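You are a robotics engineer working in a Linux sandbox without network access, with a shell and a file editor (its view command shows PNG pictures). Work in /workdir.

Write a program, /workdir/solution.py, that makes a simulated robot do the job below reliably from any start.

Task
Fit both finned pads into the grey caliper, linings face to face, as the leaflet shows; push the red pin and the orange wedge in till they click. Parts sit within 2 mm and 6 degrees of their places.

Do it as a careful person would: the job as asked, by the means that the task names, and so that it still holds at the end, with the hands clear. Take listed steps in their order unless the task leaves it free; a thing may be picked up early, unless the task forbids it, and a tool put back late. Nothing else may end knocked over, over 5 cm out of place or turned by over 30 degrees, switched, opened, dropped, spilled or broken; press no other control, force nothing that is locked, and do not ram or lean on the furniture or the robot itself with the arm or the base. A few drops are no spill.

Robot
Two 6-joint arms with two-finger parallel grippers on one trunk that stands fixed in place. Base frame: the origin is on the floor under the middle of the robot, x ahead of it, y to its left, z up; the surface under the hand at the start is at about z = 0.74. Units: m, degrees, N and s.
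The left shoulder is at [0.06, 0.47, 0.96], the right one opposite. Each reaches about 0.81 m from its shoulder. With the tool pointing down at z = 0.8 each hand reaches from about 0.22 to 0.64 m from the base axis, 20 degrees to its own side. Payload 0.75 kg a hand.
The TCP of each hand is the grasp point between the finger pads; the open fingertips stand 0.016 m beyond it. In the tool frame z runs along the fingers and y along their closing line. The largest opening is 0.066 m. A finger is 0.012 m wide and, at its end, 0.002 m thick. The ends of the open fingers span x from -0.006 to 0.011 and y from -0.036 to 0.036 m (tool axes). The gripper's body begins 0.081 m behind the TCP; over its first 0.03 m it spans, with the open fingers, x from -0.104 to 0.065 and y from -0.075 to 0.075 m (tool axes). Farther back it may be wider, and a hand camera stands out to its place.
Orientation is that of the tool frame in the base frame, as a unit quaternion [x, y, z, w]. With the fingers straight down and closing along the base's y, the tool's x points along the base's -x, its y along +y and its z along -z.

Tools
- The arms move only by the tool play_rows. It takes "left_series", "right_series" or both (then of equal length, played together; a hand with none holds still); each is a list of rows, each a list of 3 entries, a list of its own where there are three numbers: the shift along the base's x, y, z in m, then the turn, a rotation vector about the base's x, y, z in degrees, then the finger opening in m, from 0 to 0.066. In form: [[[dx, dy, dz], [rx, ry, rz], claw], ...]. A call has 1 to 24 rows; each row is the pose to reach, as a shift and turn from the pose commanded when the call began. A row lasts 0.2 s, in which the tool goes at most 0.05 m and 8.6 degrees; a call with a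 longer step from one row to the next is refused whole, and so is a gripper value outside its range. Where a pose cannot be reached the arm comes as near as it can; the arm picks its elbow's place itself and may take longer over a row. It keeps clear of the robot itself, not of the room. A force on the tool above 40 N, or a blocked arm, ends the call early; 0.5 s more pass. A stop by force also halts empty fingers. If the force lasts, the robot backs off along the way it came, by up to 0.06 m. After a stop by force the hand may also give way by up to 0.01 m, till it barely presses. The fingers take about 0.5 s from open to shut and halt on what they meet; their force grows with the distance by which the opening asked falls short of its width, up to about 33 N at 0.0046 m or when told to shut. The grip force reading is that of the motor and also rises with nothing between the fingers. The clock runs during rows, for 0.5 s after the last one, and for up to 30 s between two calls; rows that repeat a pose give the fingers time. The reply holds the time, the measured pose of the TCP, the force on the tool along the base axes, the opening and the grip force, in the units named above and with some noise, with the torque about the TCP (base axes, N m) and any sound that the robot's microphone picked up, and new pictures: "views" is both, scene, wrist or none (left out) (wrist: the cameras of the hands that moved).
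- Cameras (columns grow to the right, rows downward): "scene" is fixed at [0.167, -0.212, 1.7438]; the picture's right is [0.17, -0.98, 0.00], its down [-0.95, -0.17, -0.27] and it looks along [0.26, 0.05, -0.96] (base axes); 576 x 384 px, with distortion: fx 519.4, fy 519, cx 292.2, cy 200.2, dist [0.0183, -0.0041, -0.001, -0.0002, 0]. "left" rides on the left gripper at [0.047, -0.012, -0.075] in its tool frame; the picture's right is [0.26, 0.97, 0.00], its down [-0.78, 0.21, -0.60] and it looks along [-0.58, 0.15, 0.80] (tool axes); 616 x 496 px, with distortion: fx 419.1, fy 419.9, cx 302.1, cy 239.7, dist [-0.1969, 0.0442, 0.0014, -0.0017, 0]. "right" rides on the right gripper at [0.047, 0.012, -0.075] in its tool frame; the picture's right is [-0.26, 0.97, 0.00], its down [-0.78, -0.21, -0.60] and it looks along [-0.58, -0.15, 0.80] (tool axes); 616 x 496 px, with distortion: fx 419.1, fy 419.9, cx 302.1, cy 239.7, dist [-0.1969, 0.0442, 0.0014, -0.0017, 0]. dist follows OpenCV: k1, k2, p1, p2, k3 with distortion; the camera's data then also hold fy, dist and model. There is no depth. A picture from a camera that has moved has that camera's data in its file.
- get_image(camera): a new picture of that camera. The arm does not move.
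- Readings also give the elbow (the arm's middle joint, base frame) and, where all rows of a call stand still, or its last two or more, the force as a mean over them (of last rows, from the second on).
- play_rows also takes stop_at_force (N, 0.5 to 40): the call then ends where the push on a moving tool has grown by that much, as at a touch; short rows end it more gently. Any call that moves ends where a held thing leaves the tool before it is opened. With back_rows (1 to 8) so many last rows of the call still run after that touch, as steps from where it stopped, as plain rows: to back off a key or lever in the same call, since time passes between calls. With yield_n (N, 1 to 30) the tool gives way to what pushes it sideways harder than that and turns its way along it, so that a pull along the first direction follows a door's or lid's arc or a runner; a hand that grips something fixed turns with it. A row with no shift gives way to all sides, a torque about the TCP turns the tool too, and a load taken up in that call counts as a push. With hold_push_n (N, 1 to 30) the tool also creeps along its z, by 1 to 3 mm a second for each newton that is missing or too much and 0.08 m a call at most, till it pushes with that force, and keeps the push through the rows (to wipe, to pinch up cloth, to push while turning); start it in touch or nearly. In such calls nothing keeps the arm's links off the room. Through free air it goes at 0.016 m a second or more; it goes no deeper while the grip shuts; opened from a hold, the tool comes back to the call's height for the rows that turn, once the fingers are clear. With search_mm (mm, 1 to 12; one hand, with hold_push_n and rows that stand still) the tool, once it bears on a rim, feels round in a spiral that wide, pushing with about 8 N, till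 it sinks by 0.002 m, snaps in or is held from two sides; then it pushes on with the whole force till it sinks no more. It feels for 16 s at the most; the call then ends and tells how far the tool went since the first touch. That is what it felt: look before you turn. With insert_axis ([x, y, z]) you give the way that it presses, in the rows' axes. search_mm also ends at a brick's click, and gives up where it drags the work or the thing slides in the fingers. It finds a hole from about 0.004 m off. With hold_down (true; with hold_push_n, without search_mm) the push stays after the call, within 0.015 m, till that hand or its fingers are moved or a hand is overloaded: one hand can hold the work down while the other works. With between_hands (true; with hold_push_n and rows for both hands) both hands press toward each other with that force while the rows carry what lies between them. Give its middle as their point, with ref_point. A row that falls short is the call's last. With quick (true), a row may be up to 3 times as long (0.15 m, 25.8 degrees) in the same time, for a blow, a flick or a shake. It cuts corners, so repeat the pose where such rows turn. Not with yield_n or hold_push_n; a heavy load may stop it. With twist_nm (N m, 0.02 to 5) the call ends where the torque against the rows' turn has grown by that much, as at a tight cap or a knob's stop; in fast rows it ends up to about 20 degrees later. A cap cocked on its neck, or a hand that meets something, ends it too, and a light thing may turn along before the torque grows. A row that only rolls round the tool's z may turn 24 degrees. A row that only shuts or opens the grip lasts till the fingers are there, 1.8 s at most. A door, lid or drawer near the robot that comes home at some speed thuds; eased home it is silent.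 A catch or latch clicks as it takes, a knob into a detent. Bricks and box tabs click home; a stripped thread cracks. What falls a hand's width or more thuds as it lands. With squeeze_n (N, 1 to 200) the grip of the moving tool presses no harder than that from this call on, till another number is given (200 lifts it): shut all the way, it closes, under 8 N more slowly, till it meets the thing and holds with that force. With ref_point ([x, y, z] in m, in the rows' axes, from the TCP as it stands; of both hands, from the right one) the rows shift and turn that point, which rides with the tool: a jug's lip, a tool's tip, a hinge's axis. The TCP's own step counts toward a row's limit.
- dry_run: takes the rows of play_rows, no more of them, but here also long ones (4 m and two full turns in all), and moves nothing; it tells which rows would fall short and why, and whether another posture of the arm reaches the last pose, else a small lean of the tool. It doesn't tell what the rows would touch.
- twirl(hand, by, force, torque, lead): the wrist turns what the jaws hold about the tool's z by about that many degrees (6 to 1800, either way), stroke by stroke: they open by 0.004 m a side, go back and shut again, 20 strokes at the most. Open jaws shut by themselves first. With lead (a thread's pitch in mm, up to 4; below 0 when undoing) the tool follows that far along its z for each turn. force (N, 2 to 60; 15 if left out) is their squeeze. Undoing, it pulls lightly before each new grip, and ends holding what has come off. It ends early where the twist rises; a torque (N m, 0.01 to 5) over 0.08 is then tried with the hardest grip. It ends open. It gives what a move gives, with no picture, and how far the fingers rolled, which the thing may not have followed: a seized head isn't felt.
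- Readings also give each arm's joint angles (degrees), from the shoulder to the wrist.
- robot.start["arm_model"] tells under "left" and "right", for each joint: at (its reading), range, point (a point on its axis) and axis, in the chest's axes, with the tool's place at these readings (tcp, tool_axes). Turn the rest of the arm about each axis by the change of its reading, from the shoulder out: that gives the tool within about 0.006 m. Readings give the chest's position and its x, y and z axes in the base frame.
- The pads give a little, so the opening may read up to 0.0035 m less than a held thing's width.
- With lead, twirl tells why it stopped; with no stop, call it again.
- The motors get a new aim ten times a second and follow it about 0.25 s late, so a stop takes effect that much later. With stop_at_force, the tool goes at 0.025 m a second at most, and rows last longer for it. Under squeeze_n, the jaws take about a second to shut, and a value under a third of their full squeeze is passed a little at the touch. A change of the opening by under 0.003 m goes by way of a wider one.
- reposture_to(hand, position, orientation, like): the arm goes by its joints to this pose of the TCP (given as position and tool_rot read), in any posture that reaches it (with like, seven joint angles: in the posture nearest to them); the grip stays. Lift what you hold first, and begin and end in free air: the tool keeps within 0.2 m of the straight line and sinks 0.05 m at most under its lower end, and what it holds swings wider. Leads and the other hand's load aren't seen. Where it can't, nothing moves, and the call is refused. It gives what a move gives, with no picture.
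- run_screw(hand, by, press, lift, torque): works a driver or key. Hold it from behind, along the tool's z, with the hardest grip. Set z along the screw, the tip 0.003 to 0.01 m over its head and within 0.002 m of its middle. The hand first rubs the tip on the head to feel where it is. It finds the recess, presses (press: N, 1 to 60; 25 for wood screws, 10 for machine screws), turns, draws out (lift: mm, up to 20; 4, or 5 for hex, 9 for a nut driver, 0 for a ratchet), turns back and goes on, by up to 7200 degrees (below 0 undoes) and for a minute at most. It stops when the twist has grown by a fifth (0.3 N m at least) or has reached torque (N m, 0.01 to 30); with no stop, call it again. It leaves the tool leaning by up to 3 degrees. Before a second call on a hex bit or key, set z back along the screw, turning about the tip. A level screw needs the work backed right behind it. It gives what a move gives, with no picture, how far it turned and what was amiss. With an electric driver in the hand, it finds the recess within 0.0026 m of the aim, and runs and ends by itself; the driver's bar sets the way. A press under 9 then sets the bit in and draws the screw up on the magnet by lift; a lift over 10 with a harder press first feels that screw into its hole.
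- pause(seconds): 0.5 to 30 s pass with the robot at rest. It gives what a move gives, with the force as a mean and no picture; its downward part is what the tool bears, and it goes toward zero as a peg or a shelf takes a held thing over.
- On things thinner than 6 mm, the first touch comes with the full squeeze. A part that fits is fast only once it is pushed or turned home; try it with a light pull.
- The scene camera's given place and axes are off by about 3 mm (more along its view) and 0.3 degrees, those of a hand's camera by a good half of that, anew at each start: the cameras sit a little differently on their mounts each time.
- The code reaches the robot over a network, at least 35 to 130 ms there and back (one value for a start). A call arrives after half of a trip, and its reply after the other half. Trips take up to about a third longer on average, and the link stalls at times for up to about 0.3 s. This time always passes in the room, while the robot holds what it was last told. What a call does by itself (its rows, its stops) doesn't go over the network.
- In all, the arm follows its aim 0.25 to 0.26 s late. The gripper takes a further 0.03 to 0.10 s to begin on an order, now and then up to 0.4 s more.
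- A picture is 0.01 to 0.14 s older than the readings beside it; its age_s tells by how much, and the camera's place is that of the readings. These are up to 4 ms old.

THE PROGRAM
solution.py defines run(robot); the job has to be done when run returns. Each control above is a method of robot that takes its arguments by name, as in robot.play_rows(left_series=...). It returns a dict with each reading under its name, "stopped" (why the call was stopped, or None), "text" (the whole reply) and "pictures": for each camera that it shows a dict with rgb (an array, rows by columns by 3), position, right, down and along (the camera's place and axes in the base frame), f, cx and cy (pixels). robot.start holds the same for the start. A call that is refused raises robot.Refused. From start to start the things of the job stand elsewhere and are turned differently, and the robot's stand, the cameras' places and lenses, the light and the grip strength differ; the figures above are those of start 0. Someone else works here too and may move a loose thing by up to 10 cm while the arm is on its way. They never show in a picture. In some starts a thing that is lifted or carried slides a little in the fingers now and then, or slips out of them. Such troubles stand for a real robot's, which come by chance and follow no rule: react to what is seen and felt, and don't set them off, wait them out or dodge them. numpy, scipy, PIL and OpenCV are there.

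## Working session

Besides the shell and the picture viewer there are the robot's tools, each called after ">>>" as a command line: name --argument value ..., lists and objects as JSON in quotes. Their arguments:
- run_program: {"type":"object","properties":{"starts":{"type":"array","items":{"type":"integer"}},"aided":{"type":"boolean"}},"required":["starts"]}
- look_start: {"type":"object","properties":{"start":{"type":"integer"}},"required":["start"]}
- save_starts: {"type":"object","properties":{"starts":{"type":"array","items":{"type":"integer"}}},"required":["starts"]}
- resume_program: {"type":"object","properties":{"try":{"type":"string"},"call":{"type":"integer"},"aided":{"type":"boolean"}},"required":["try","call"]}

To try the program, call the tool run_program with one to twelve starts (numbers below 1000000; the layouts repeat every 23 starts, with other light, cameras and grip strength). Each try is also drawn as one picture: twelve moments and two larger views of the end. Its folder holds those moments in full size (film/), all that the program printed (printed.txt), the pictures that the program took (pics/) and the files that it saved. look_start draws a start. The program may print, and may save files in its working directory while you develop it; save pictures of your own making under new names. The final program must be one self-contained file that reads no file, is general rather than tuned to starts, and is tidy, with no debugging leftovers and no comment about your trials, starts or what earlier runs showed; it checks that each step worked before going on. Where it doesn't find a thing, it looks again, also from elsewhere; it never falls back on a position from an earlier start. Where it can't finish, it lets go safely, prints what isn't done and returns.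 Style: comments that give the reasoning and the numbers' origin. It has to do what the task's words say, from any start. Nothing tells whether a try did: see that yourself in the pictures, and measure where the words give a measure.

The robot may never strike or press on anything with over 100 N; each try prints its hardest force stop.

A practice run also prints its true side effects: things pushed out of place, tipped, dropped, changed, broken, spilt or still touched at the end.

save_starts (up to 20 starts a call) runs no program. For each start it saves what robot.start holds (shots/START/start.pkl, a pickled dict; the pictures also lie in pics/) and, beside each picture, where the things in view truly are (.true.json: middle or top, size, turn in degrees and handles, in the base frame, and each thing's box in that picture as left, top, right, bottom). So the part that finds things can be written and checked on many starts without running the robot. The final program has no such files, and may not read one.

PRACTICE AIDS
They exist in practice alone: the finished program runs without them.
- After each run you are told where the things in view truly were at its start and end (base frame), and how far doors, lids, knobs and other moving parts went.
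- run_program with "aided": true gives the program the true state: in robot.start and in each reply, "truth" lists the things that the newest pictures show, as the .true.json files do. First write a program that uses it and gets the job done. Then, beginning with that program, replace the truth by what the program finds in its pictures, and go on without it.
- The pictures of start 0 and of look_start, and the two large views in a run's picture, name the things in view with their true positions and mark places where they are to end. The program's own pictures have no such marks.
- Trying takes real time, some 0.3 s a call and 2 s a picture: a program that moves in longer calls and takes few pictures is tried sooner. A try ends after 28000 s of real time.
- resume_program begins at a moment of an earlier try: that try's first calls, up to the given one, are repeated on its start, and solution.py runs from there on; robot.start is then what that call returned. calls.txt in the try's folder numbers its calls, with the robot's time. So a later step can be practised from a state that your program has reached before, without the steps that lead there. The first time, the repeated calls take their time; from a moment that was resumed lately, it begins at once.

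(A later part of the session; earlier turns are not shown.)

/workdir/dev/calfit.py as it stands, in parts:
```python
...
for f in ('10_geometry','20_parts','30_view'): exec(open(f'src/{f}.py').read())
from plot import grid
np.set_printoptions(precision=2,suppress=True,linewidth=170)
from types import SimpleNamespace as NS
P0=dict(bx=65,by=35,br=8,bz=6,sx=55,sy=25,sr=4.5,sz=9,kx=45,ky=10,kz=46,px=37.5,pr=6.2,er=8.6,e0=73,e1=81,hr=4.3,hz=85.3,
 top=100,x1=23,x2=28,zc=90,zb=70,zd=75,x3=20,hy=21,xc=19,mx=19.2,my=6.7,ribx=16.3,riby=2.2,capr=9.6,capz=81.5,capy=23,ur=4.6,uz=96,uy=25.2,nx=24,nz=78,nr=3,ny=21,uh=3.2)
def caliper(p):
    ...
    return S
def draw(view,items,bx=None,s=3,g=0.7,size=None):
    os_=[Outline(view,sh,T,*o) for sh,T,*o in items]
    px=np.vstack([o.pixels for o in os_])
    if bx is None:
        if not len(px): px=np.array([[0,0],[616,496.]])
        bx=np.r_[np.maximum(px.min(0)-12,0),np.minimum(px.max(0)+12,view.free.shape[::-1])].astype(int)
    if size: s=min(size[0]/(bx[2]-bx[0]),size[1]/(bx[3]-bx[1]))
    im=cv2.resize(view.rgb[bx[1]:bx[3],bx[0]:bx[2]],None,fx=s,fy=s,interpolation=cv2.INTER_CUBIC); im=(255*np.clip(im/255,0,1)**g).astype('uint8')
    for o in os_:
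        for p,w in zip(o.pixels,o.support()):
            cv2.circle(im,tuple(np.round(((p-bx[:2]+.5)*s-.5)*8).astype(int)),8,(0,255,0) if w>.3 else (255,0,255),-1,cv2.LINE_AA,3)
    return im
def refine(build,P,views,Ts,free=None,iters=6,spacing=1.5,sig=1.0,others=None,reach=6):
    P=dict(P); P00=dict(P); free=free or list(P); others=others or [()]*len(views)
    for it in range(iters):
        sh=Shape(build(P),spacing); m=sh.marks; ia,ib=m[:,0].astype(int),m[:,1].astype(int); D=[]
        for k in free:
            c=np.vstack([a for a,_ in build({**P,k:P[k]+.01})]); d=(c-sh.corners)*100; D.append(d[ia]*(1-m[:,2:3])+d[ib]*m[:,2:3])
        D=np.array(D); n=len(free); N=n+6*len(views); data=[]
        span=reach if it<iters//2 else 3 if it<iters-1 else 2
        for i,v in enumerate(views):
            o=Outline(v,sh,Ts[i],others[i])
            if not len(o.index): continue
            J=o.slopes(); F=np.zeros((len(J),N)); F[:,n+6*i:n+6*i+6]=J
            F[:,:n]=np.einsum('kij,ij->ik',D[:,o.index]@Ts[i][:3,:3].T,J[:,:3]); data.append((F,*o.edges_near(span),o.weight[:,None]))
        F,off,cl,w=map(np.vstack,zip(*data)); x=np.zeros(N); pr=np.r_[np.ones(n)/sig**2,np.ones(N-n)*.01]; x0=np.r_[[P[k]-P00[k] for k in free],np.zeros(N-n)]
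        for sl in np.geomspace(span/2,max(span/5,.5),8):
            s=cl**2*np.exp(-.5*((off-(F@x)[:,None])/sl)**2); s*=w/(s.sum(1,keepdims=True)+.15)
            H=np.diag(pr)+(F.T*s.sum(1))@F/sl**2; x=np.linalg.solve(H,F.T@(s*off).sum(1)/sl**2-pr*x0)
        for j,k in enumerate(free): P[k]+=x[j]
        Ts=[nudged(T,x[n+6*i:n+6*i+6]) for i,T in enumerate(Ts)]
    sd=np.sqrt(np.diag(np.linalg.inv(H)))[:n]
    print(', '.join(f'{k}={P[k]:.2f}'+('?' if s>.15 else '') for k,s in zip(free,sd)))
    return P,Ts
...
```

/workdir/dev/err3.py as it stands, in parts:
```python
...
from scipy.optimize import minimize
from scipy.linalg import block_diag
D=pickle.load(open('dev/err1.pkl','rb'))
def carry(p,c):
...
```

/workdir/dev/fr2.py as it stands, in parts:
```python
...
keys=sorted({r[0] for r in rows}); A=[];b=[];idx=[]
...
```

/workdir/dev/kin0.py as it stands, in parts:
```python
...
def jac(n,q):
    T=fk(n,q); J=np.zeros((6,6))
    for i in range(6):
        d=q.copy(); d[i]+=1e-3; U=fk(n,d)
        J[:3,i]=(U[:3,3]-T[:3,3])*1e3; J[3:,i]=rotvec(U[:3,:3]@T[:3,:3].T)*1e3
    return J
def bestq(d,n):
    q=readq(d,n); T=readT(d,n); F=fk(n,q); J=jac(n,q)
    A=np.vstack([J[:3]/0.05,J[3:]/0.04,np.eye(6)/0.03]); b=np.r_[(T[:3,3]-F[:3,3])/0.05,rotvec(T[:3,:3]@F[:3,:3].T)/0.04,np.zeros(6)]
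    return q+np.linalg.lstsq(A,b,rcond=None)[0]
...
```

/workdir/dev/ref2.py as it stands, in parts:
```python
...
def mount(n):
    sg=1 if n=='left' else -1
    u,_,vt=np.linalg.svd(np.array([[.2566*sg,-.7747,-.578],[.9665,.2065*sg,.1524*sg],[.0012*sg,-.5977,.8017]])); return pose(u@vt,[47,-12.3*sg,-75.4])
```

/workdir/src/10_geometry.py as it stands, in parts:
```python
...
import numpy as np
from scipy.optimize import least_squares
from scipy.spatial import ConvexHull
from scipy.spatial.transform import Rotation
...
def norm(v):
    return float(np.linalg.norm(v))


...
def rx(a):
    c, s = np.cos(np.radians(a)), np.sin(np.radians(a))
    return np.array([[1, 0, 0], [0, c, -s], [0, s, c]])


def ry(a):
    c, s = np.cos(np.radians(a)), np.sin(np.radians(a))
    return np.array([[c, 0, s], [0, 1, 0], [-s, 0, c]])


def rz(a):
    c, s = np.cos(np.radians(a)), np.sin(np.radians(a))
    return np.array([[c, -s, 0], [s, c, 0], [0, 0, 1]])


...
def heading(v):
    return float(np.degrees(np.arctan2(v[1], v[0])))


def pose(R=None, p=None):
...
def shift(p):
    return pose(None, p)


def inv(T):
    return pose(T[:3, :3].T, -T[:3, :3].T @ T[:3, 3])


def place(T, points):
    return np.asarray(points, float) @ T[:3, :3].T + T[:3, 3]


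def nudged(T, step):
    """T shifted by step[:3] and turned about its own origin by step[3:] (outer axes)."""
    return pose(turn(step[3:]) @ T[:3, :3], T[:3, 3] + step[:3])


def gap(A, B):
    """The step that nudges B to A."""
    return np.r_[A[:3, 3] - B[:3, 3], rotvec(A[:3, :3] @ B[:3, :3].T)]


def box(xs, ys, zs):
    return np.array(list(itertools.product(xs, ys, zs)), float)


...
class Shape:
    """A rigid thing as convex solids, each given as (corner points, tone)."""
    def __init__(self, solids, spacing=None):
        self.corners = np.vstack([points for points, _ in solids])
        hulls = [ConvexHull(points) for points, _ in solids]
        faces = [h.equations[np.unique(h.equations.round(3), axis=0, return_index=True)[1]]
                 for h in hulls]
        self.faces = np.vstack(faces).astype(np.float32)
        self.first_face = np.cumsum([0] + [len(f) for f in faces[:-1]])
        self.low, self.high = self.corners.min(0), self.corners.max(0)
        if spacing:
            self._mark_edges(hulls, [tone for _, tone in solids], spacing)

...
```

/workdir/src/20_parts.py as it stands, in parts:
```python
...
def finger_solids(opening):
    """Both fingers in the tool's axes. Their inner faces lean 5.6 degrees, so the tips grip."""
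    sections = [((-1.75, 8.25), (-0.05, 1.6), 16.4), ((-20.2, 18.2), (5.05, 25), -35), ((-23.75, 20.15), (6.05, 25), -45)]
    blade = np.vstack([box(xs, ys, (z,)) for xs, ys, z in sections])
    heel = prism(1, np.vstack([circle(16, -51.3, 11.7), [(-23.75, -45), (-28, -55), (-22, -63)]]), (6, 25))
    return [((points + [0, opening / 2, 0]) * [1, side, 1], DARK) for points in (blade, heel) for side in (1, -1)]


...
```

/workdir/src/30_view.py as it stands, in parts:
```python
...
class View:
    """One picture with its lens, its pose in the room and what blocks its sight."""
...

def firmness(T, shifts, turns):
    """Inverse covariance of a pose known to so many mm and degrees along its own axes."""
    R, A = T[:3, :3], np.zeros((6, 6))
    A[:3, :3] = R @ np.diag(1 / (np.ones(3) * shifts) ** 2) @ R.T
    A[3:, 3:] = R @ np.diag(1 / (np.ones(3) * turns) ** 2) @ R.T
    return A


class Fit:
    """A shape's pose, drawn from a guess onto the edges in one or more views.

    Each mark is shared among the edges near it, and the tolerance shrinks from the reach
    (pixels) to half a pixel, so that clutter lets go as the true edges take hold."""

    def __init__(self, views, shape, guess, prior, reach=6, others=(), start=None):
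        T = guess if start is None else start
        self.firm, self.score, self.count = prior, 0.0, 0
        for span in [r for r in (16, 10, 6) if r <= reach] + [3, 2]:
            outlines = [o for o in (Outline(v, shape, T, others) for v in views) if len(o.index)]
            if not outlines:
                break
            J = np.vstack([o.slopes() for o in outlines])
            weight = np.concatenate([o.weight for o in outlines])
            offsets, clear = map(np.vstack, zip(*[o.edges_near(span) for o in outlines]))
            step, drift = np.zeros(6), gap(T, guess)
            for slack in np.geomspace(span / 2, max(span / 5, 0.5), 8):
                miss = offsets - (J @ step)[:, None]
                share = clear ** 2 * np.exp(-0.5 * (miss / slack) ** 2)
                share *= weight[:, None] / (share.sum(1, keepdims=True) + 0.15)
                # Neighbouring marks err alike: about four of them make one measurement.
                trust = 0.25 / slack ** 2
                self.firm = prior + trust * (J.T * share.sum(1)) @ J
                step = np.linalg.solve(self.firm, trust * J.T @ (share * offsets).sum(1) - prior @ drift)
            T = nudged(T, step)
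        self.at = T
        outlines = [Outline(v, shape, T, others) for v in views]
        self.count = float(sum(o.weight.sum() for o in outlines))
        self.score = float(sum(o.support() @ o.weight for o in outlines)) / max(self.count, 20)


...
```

View /workdir/v/a.png

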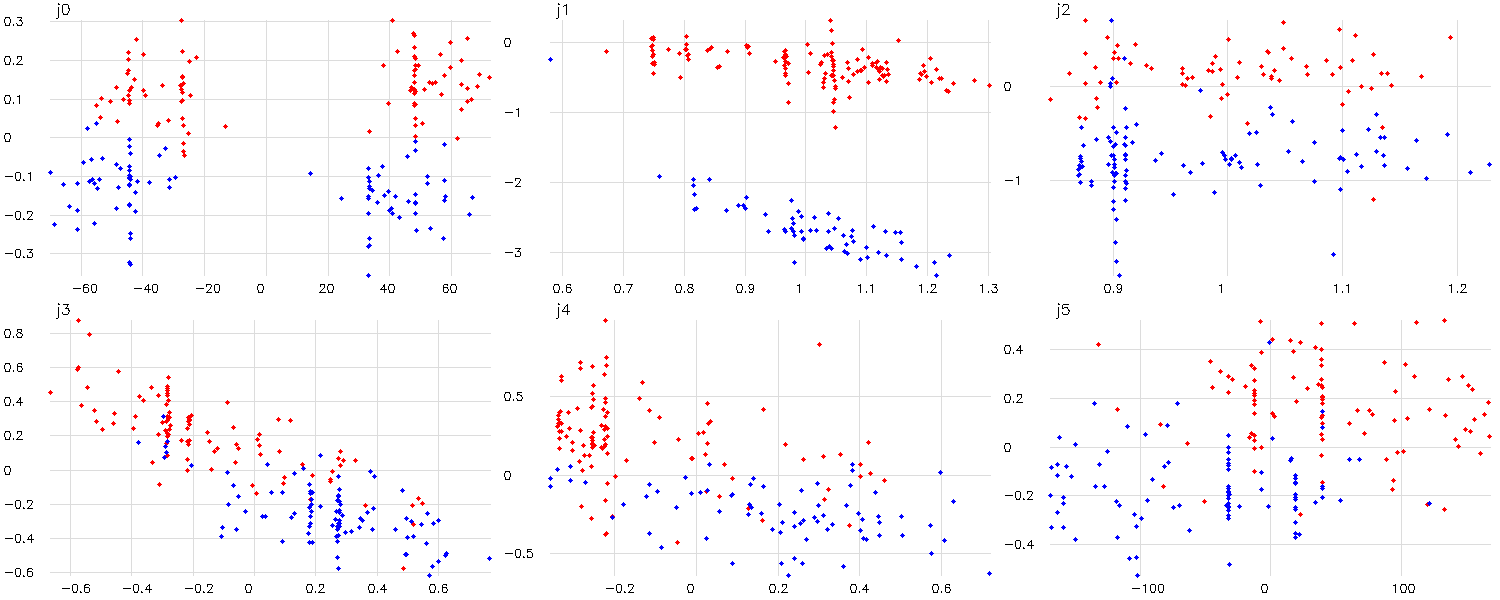

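```bash
cd /workdir && rm v/*
cat > src/40_belief.py <<'E'
# ---------------------------------------------------------------- what is known, and how well


class Unknown:
    """Six numbers of the filter: a pose, or one value for each joint."""

    def __init__(self, value, first):
        self.value, self.rows = value, slice(first, first + 6)

    def moved(self, step):
        return nudged(self.value, step) if self.value.ndim == 2 else self.value + step


class Belief:
    """One Kalman filter over the arms' errors and the things' poses.

    Every picture of a thing that stands still thus also calibrates the arm that took it."""

    def __init__(self):
        self.unknowns, self.doubt = [], np.zeros((0, 0))

    def add(self, value, doubt):
        self.unknowns.append(Unknown(value, len(self.doubt)))
        self.doubt = block_diag(self.doubt, doubt)
        return self.unknowns[-1]

    def loosen(self, unknown, doubt):
        self.doubt[unknown.rows, unknown.rows] += doubt

    def reset(self, unknown, value, doubt):
        unknown.value = value
        self.doubt[unknown.rows] = self.doubt[:, unknown.rows] = 0
        self.loosen(unknown, doubt)

    def expect(self, function, unknowns):
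        """A pose that depends on these unknowns, and its slopes by all numbers of the filter."""
        value, slopes = function(), np.zeros((6, len(self.doubt)))
        for unknown in unknowns:
            kept = unknown.value
            for k, step in enumerate(0.01 * np.eye(6)):
                unknown.value = unknown.moved(step)
                slopes[:, unknown.rows.start + k] = gap(function(), value) / 0.01
                unknown.value = kept
        return value, slopes

    def learn(self, slopes, before, step, after):
        """An expected pose proved to be off by this step; its doubt fell from before to after."""
        gain = self.doubt @ slopes.T @ np.linalg.inv(before)
        self.doubt -= gain @ (before - after) @ gain.T
        self.doubt = (self.doubt + self.doubt.T) / 2
        for unknown in self.unknowns:
            unknown.value = unknown.moved(gain[unknown.rows] @ step)


E
cat > src/50_arm.py <<'E'
# ---------------------------------------------------------------- the arms
# Links and joint ranges are those of robot.start["arm_model"].

UPPER_ARM, FOREARM, WRIST = np.array([60.0, 0, 300]), 300.0, 199.7
# A few degrees inside the ranges, and clear of the straight elbow (11.3) and straight wrist (0).
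JOINTS_LOW = np.array([-100, -60, 27, -130, 12, -171])
JOINTS_HIGH = np.array([100, 66, 160, 130, 122, 171])
WIDE = 66.0


class Trouble(Exception):
    """A step did not go as planned."""


def links(q):
    """The joints' axes, points on them and the tool's pose, all from the shoulder."""
    upper = rz(q[0]) @ ry(q[1])
    fore = upper @ ry(q[2])
    rolled = fore @ rz(q[3])
    hand = rolled @ ry(q[4]) @ rz(q[5])
    elbow = upper @ UPPER_ARM
    wrist = elbow + FOREARM * fore[:, 2]
    axes = np.array([Z, upper[:, 1], upper[:, 1], fore[:, 2], rolled[:, 1], hand[:, 2]])
    return axes, np.array([0 * Z, 0 * Z, elbow, wrist, wrist, wrist]), pose(hand, wrist + WRIST * hand[:, 2])


def forward(q):
    return links(q)[2]


def jacobian(q):
    axes, points, tool = links(q)
    return np.c_[np.radians(np.cross(axes, tool[:3, 3] - points)), axes].T


def backward(T):
    """Joint angles for a tool pose, elbow up; out of reach, the arm points at it."""
    wrist, upper = T[:3, 3] - WRIST * T[:3, 2], norm(UPPER_ARM)
    bend = np.arccos(np.clip((wrist @ wrist - upper ** 2 - FOREARM ** 2) / (2 * upper * FOREARM), -1, 1))
    lean = np.arctan2(norm(wrist[:2]), wrist[2]) - np.arctan2(FOREARM * np.sin(bend), upper + FOREARM * np.cos(bend))
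    crank = np.arctan2(UPPER_ARM[0], UPPER_ARM[2])
    M = (rz(heading(wrist)) @ ry(np.degrees(lean + bend))).T @ T[:3, :3]
    return np.r_[heading(wrist), np.degrees([lean - crank, bend + crank, np.arctan2(M[1, 2], M[0, 2]),
                                             np.arccos(np.clip(M[2, 2], -1, 1)), np.arctan2(M[2, 1], -M[2, 0])])]


def dead_band(q):
    """Middle and half width of the range of command less angle in which each joint sticks.

    Fitted to resting readings; both grow with the lever on which the hand's weight acts."""
    axes, points, tool = links(q)
    lever = np.cross(place(tool, [0, 0, -100]) - points, axes)[:, 2] / 100
    return (np.array([0, 1.1, -0.3, 0, 0, 0]) - lever * [0, 0.354, 0, 0.57, 0.36, 0],
            np.array([0.12, 0.19, 0.36, 0.11, 0.16, 0.15]) + np.abs(lever) * [0, 0.185, 0, 0, 0, 0])


def between(q, goal, mm, degrees):
    """Postures from q (left out) to the goal, with the tool's steps no longer than this."""
    tools = [forward(q + (goal - q) * t) for t in np.linspace(0, 1, 7)]
    steps = np.array([gap(a, b) for a, b in zip(tools, tools[1:])]).reshape(-1, 2, 3)
    count = int(6 * (np.linalg.norm(steps, axis=2) / [mm, degrees]).max()) + 1
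    return [q + (goal - q) * (k + 1) / count for k in range(count)]


class Arm:
    """An arm whose true pose is reckoned from its readings and whose friction is allowed for."""

    def __init__(self, robot, name, belief):
        self.robot, self.name, self.belief = robot, name, belief
        self.side = 1 if name == "left" else -1
        self.shoulder = np.array([60.0, 470 * self.side, 960])
        # The tool lies off its reading as if each joint, the wrist's above all, had a false
        # zero and the shoulder stood a little elsewhere; the slack takes up the small rest.
        self.base = belief.add(shift(self.shoulder), spread((5, 4, 1.5), 0.2))
        self.zeros = belief.add(np.zeros(6), spread((0.5, 0.25, 0.3), (2.5, 2, 2.5)))
        self.slack = belief.add(pose(), spread(0.25, 0.08))
        self.unknowns = [self.base, self.zeros, self.slack]
        self.mount = pose(rz(90 - 14.9 * self.side) @ rx(-36.7), [47, -12.3 * self.side, -75.4])
        self.opening, self.squeeze = WIDE, 200
        self.lag = np.zeros((2, 6))  # what the dead band's lower and upper edge have proved to be off
        self.clicks = 0
        self._read(robot.start)
        self.command = self.last_seen = self.q

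    def _read(self, reply):
        q = np.array(reply[self.name + "_joint angles"])[[0, 1, 3, 4, 5, 6]]
        q *= [-self.side, 1, 1, -self.side, 1, -self.side]
        read = pose(Rotation.from_quat(reply[self.name + "_tool_rot"]).as_matrix(),
                    1000 * np.array(reply[self.name + "_position"]) - self.shoulder)
        # Angles and pose are both rounded; together they tell more than either.
        rows = np.vstack([jacobian(q), 1.5 * np.eye(6)])
        self.q = q + np.linalg.lstsq(rows, np.r_[gap(read, forward(q)), np.zeros(6)], rcond=None)[0]
        self.width = 1000 * reply[self.name + "_width"]

    def tool(self, q):
        return self.base.value @ forward(q + self.zeros.value) @ self.slack.value

    @property
    def at(self):
        return self.tool(self.q)

    def solve(self, T):
        """The readings at which the tool truly is at T, or None."""
        q = backward(inv(self.base.value) @ T @ inv(self.slack.value)) - self.zeros.value
        return q if np.all(q > JOINTS_LOW) and np.all(q < JOINTS_HIGH) else None

    def _play(self, commands, **options):
        """Send joint commands as rows, which may span 50 mm and 8.6 degrees, 24 to a call."""
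        commands = [c for a, b in zip([self.command] + commands, commands) for c in between(a, b, 45, 8)]
        while commands:
            batch, commands = commands[:24], commands[24:]
            steps = [gap(forward(c), forward(self.command)) for c in batch]
            rows = [[(s[:3] / 1000).tolist(), s[3:].tolist(), self.opening / 1000] for s in steps]
            try:
                reply = self.robot.play_rows(**{self.name + "_series": rows}, squeeze_n=self.squeeze, **options)
            except self.robot.Refused as refusal:
                raise Trouble(f"a move of the {self.name} arm was refused: {refusal}")
            self._read(reply)
            self.clicks += "click" in reply["text"].lower()
            self.command = self.q if reply["stopped"] else batch[-1]
            if reply["stopped"]:
                raise Trouble(f"the {self.name} arm was stopped: {reply['stopped']}")
        return reply

    def _aim(self, q, way):
        """The command that takes each joint to q going this way (-1..1); 0 holds it at rest."""
        middle, half = dead_band(q)
        return q + middle + way * half + (self.lag[0] * (1 - way) + self.lag[1] * (1 + way)) / 2

    def follow(self, path, free=True):
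        """Go through these postures. In free air, what is missed at the end corrects the lag."""
        before, commands = self.q, []
        least = 0.06 / np.maximum(np.linalg.norm(jacobian(before)[:3], axis=0), 1)
        needed = np.abs(np.array(path) - before).max(0) > least
        for a, b in zip([before] + path, path):
            way = np.sign(b - a) * needed
            commands.append(self._aim(np.where(needed, b, before), way))
        self._play(commands + commands[-1:])
        miss = (path[-1] - self.q) * needed
        if free and np.abs(path[-1] - before).max() > 8:
            self.lag += 0.8 * miss
        elif free:
            self.lag += miss * [0.45 - 0.25 * way, 0.45 + 0.25 * way]

    def line(self, T, pace, start=None):
        """Postures along the straight way to T, so many mm apart, or None."""
        start = self.at if start is None else start
        step = gap(T, start)
        count = int(max(norm(step[:3]), 2 * norm(step[3:])) / pace) + 1
        path = [self.solve(nudged(start, step * (k + 1) / count)) for k in range(count)]
        return None if any(q is None for q in path) else path

    def glide(self, T, pace=6, free=True):
        path = self.line(T, pace)
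        if path is None:
            raise Trouble(f"the {self.name} arm does not reach {T[:3, 3].round()}")
        self.follow(path, free)

    def settle(self, T, within=0.3):
        """Go to T and correct until the readings agree; each move lands about 0.3 mm astray."""
        for _ in range(7):
            miss = gap(T, self.at)
            if norm(miss[:3]) < within and norm(miss[3:]) < 1.5 * within:
                break
            self.glide(T)

    def rest(self, rows=1, **options):
        """Hold still with the commands in the middle of the dead bands, where nothing creeps."""
        return self._play([self._aim(self.q, 0)] * rows, **options)

    def grip(self, opening, squeeze=200):
        self.opening, self.squeeze = opening, squeeze
        self.rest(3)

    def picture(self):
        view = View(self.rest(views="wrist")["pictures"][self.name])
        view.arm, view.q, view.width = self, self.q, self.width
        moved = min(np.abs(self.q - self.last_seen).max() / 20, 1)
        self.belief.loosen(self.slack, spread(0.13, 0.035) * moved)
        self.last_seen = self.q
        return view

    def find_mount(self, views):
        """The camera sits a few mm off its nominal place; the open fingers in its pictures tell how."""
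        for view in views:
            view.at = pose()
        fingers = Shape([(place(inv(self.mount), points), tone) for points, tone in finger_solids(WIDE)[:2]], 1.0)
        starts = [pose()] + [shift(sign * 2.5 * axis) for sign in (1, -1) for axis in (X, Y)]
        fits = [Fit(views, fingers, pose(), spread(1.8, 0.15), 16, start=start) for start in starts]
        self.mount = self.mount @ inv(max(fits, key=lambda fit: fit.score).at)


E
python3 - <<'E'
s=open('src/10_geometry.py').read()
s=s.replace("from scipy.optimize import least_squares\n","from scipy.linalg import block_diag\n")
s=s.replace('''def box(xs''','''def spread(shifts, turns, T=None):
    """Covariance of a pose known to so many mm and degrees, along the axes of T if given."""
    axes = np.eye(6) if T is None else block_diag(T[:3, :3], T[:3, :3])
    return axes @ np.diag(np.r_[np.ones(3) * shifts, np.ones(3) * turns] ** 2) @ axes.T


def about(doubt, T, point):
    """The covariance of T if the turns of this doubt go about a point given in T's axes."""
    carry = np.eye(6)
    carry[:3, 3:] = np.radians(np.cross(T[:3, :3] @ point, np.eye(3))).T
    return carry @ doubt @ carry.T


def box(xs''')
s=s.replace("self.low, self.high = self.corners.min(0), self.corners.max(0)","self.low, self.high = self.corners.min(0), self.corners.max(0)\n        self.middle, self.size = (self.low + self.high) / 2, float((self.high - self.low).max())")
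open('src/10_geometry.py','w').write(s)
s=open('src/30_view.py').read()
a=s.index("def firmness"); b=s.index("class Fit")
s=s[:a]+s[b:]
s=s.replace("def __init__(self, views, shape, guess, prior, reach=6, others=(), start=None):\n        T = guess if start is None else start\n        self.firm, self.score, self.count = prior, 0.0, 0","def __init__(self, views, shape, guess, doubt, reach=6, others=(), start=None):\n        T = guess if start is None else start\n        self.firm = prior = np.linalg.inv(doubt)")
open('src/30_view.py','w').write(s)
E
cat > dev/lib.py <<'E'
import os; os.environ['OMP_NUM_THREADS']=os.environ['OPENBLAS_NUM_THREADS']='1'
import sys,pickle,glob,time,json; sys.path.insert(0,'.')
for f in sorted(glob.glob('src/*.py')): exec(compile(open(f).read(),f,'exec'))
from plot import grid,panel
exec(open('dev/draw.py').read())
np.set_printoptions(precision=2,suppress=True,linewidth=190)
STARTS=[1,2,3,4,5,6,9,10,11,12,16,18]
def log(s,r='010'): return pickle.load(open(f'runs/{r}_start{s}/log.pkl','rb'))
E
python3 - <<'E'
s=open('dev/calfit.py').read(); open('dev/draw.py','w').write(s[s.index('def draw'):s.index('def refine')])
s=s.replace("from plot import grid","from plot import grid\nfrom scipy.optimize import least_squares\nfirmness=lambda T,a,b:np.linalg.inv(spread(a,b,T))\n_Fit=Fit\nFit=lambda v,s,g,p,*a,**k:_Fit(v,s,g,np.linalg.inv(p),*a,**k)"); open('dev/calfit.py','w').write(s)
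E
cat > dev/t1.py <<'E'
from lib import *
import kin0,ref2
class R: start=log(1)[0]['d']
for n in ('left','right'):
    a=Arm(R,n,Belief()); print(a.q,kin0.bestq(R.start,n),gap(a.mount,ref2.mount(n)),a.solve(a.at),dead_band(a.q),np.abs(jacobian(a.q)-kin0.jac(n,a.q)).max())
T=pose(rz(30)@rx(20),[1,2,3]); p=np.array([0,0,30.]); D=about(spread(1e-6,1),T,p); x=np.linalg.cholesky(D+1e-12*np.eye(6))@np.ones(6); print(place(nudged(T,x),p)-place(T,p))
print(R.start['arm_model']['right'].keys() if isinstance(R.start['arm_model']['right'],dict) else 0); print([j['range'] for j in R.start['arm_model']['right']['joints']])
print(log(1)[1]['d']['text'][-600:], log(1)[1]['d'].keys())
a.base.value=shift([60,-470,960]); 
for b in (40,60,76):
    T=pose(rx(b)@np.array([[0,1,0],[1,0,0],[0,0,-1.]]),[450,38,850])@shift([0,0,-13]); print(b,backward(inv(a.base.value)@T))
print(backward(inv(a.base.value)@pose(ry(180),[400,-50,760])))
E
python3 dev/t1.py
```

```text
[-50.76  10.92  78.95  -0.01  90.86 -50.72] [-50.76  10.92  78.95  -0.02  90.85 -50.72] [ 0.    0.    0.   -0.07  0.02 -0.03] [-50.76  10.92  78.95  -0.01  90.86 -50.72] (array([ 0.  , -0.37, -0.3 , -0.  ,  0.  ,  0.  ]), array([0.12, 0.96, 0.36, 0.11, 0.16, 0.15])) 4.874635042284581e-05
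[51.81 16.38 71.93  0.01 92.51 51.7 ] [51.81 16.38 71.93  0.01 92.5  51.7 ] [0.   0.   0.   0.07 0.02 0.03] [51.81 16.38 71.93  0.01 92.51 51.7 ] (array([ 0.  , -0.46, -0.3 ,  0.  ,  0.01,  0.  ]), array([0.12, 1.01, 0.36, 0.11, 0.16, 0.15])) 5.2580040062366606e-05
[ 0.   -0.   -0.01]
dict_keys(['at', 'range', 'point', 'axis', 'slides', 'tcp', 'tool_axes'])Traceback (most recent call last):
  File "/workdir/dev/t1.py", line 7, in <module>
    print(R.start['arm_model']['right'].keys() if isinstance(R.start['arm_model']['right'],dict) else 0); print([j['range'] for j in R.start['arm_model']['right']['joints']])
                                                                                                                                     ~~~~~~~~~~~~~~~~~~~~~~~~~~~~~^^^^^^^^^^
KeyError: 'joints'
```

```bash
cd /workdir && sed -i "s/; print(\[j\['range'\].*$//" dev/t1.py && sed -i 's/rz(90 - 14.9 \* self.side) @ rx(-36.7)/rz(90 - 14.87 * self.side) @ rx(-36.7) @ ry(0.07 * self.side)/' src/50_arm.py && python3 dev/t1.py | cut -c1-900
```

```text
[-50.76  10.92  78.95  -0.01  90.86 -50.72] [-50.76  10.92  78.95  -0.02  90.85 -50.72] [ 0.    0.    0.   -0.12  0.04 -0.04] [-50.76  10.92  78.95  -0.01  90.86 -50.72] (array([ 0.  , -0.37, -0.3 , -0.  ,  0.  ,  0.  ]), array([0.12, 0.96, 0.36, 0.11, 0.16, 0.15])) 4.874635042284581e-05
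[51.81 16.38 71.93  0.01 92.51 51.7 ] [51.81 16.38 71.93  0.01 92.5  51.7 ] [0.   0.   0.   0.12 0.04 0.04] [51.81 16.38 71.93  0.01 92.51 51.7 ] (array([ 0.  , -0.46, -0.3 ,  0.  ,  0.01,  0.  ]), array([0.12, 1.01, 0.36, 0.11, 0.16, 0.15])) 5.2580040062366606e-05
[ 0.   -0.   -0.01]
dict_keys(['at', 'range', 'point', 'axis', 'slides', 'tcp', 'tool_axes'])
 0.0661
left_finger_force: 0.0
left_joint angles: [30.1, -14.0, 0.0, 112.4, 0.3, 82.4, 30.1]
left_elbow: [0.0471, 0.4771, 1.2647]
right_position: [0.3313, -0.1251, 1.0403]
right_tool_rot: [-0.001, 1.0, -0.006, -0.004]
right_wrist_force: [-3.8, -6.2, -4.1]
right_torque: [0.28, -0.09, 0.0]
right_width: 0.0661
right_finger_force: 0.0
right_joint angles: [51.8, 16.4, 0.0, 71.8, 0.0, 92.6, 51.7]
right_elbow: [0.1479, -0.358, 1.231]
left joints allow a turn about the tool's z of: [200.0, -140.0]
chest position: [0.0001, -0.0001, 0.9598]
chest axes: [[1.0, 0.0, 0.0], [0.0, 1.0, 0.0], [0.0, 0.0, 1.0]] dict_keys(['stopped', 'text', 't', 'left_position', 'left_tool_rot', 'left_wrist_force', 'left_torque', 'left_width', 'left_finger_force', 'left_joint angles', 'left_elbow', 'right_position', 'right_tool_rot', 'right_wrist_force', 'right_torque', 'right_width', 'right_finger_force', 'right_joint angles', 'right_elbow', "left joints allow a turn about the tool's z of", 'chest position', 'chest axes', 'truth', 'pictures'])
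40 [ 43.59  46.6   64.82  40.19  46.18 110.86]
60 [39.7  46.25 77.76 81.03 42.42 71.01]
76 [ 37.72  50.87  81.27 105.92  52.95  47.29]
[51.01 52.1  65.12 -0.   62.78 51.01]
```

```bash
cd /workdir && ls && wc -l src/* dev/*
```

```text
an4.py
crop.py
dev
mont.py
pics
plot.py
runs
shots
solution.py
src
start0
summ.py
v
     200 src/10_geometry.py
      70 src/20_parts.py
     211 src/30_view.py
      54 src/40_belief.py
     192 src/50_arm.py
      40 dev/ba0.py
      47 dev/base0.py
      56 dev/cal1.pkl
      63 dev/cal2.pkl
      77 dev/calfit.py
      41 dev/calfit2.py
       2 dev/calinit.pkl
       4 dev/calpos.pkl
      12 dev/draw.py
      16 dev/e1.py
      25 dev/e2.py
      53 dev/e3.py
      25 dev/e4.py
      53 dev/e5.py
      30 dev/e6.py
     320 dev/err1.pkl
      16 dev/err1.py
       7 dev/err2.py
      48 dev/err3.py
      25 dev/fing.py
      44 dev/fing2.pkl
      35 dev/fing2.py
      25 dev/fr1.py
      35 dev/fr2.py
      91 dev/kin0.py
       8 dev/lib.py
      20 dev/padfit.py
       8 dev/pb1.py
       6 dev/pb2.pkl
      31 dev/pb2.py
      29 dev/pb3.py
      16 dev/rect.py
      40 dev/ref2.py
      14 dev/seek1.py
      12 dev/t1.py
   46409 dev/views7.pkl
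   48510 total
```

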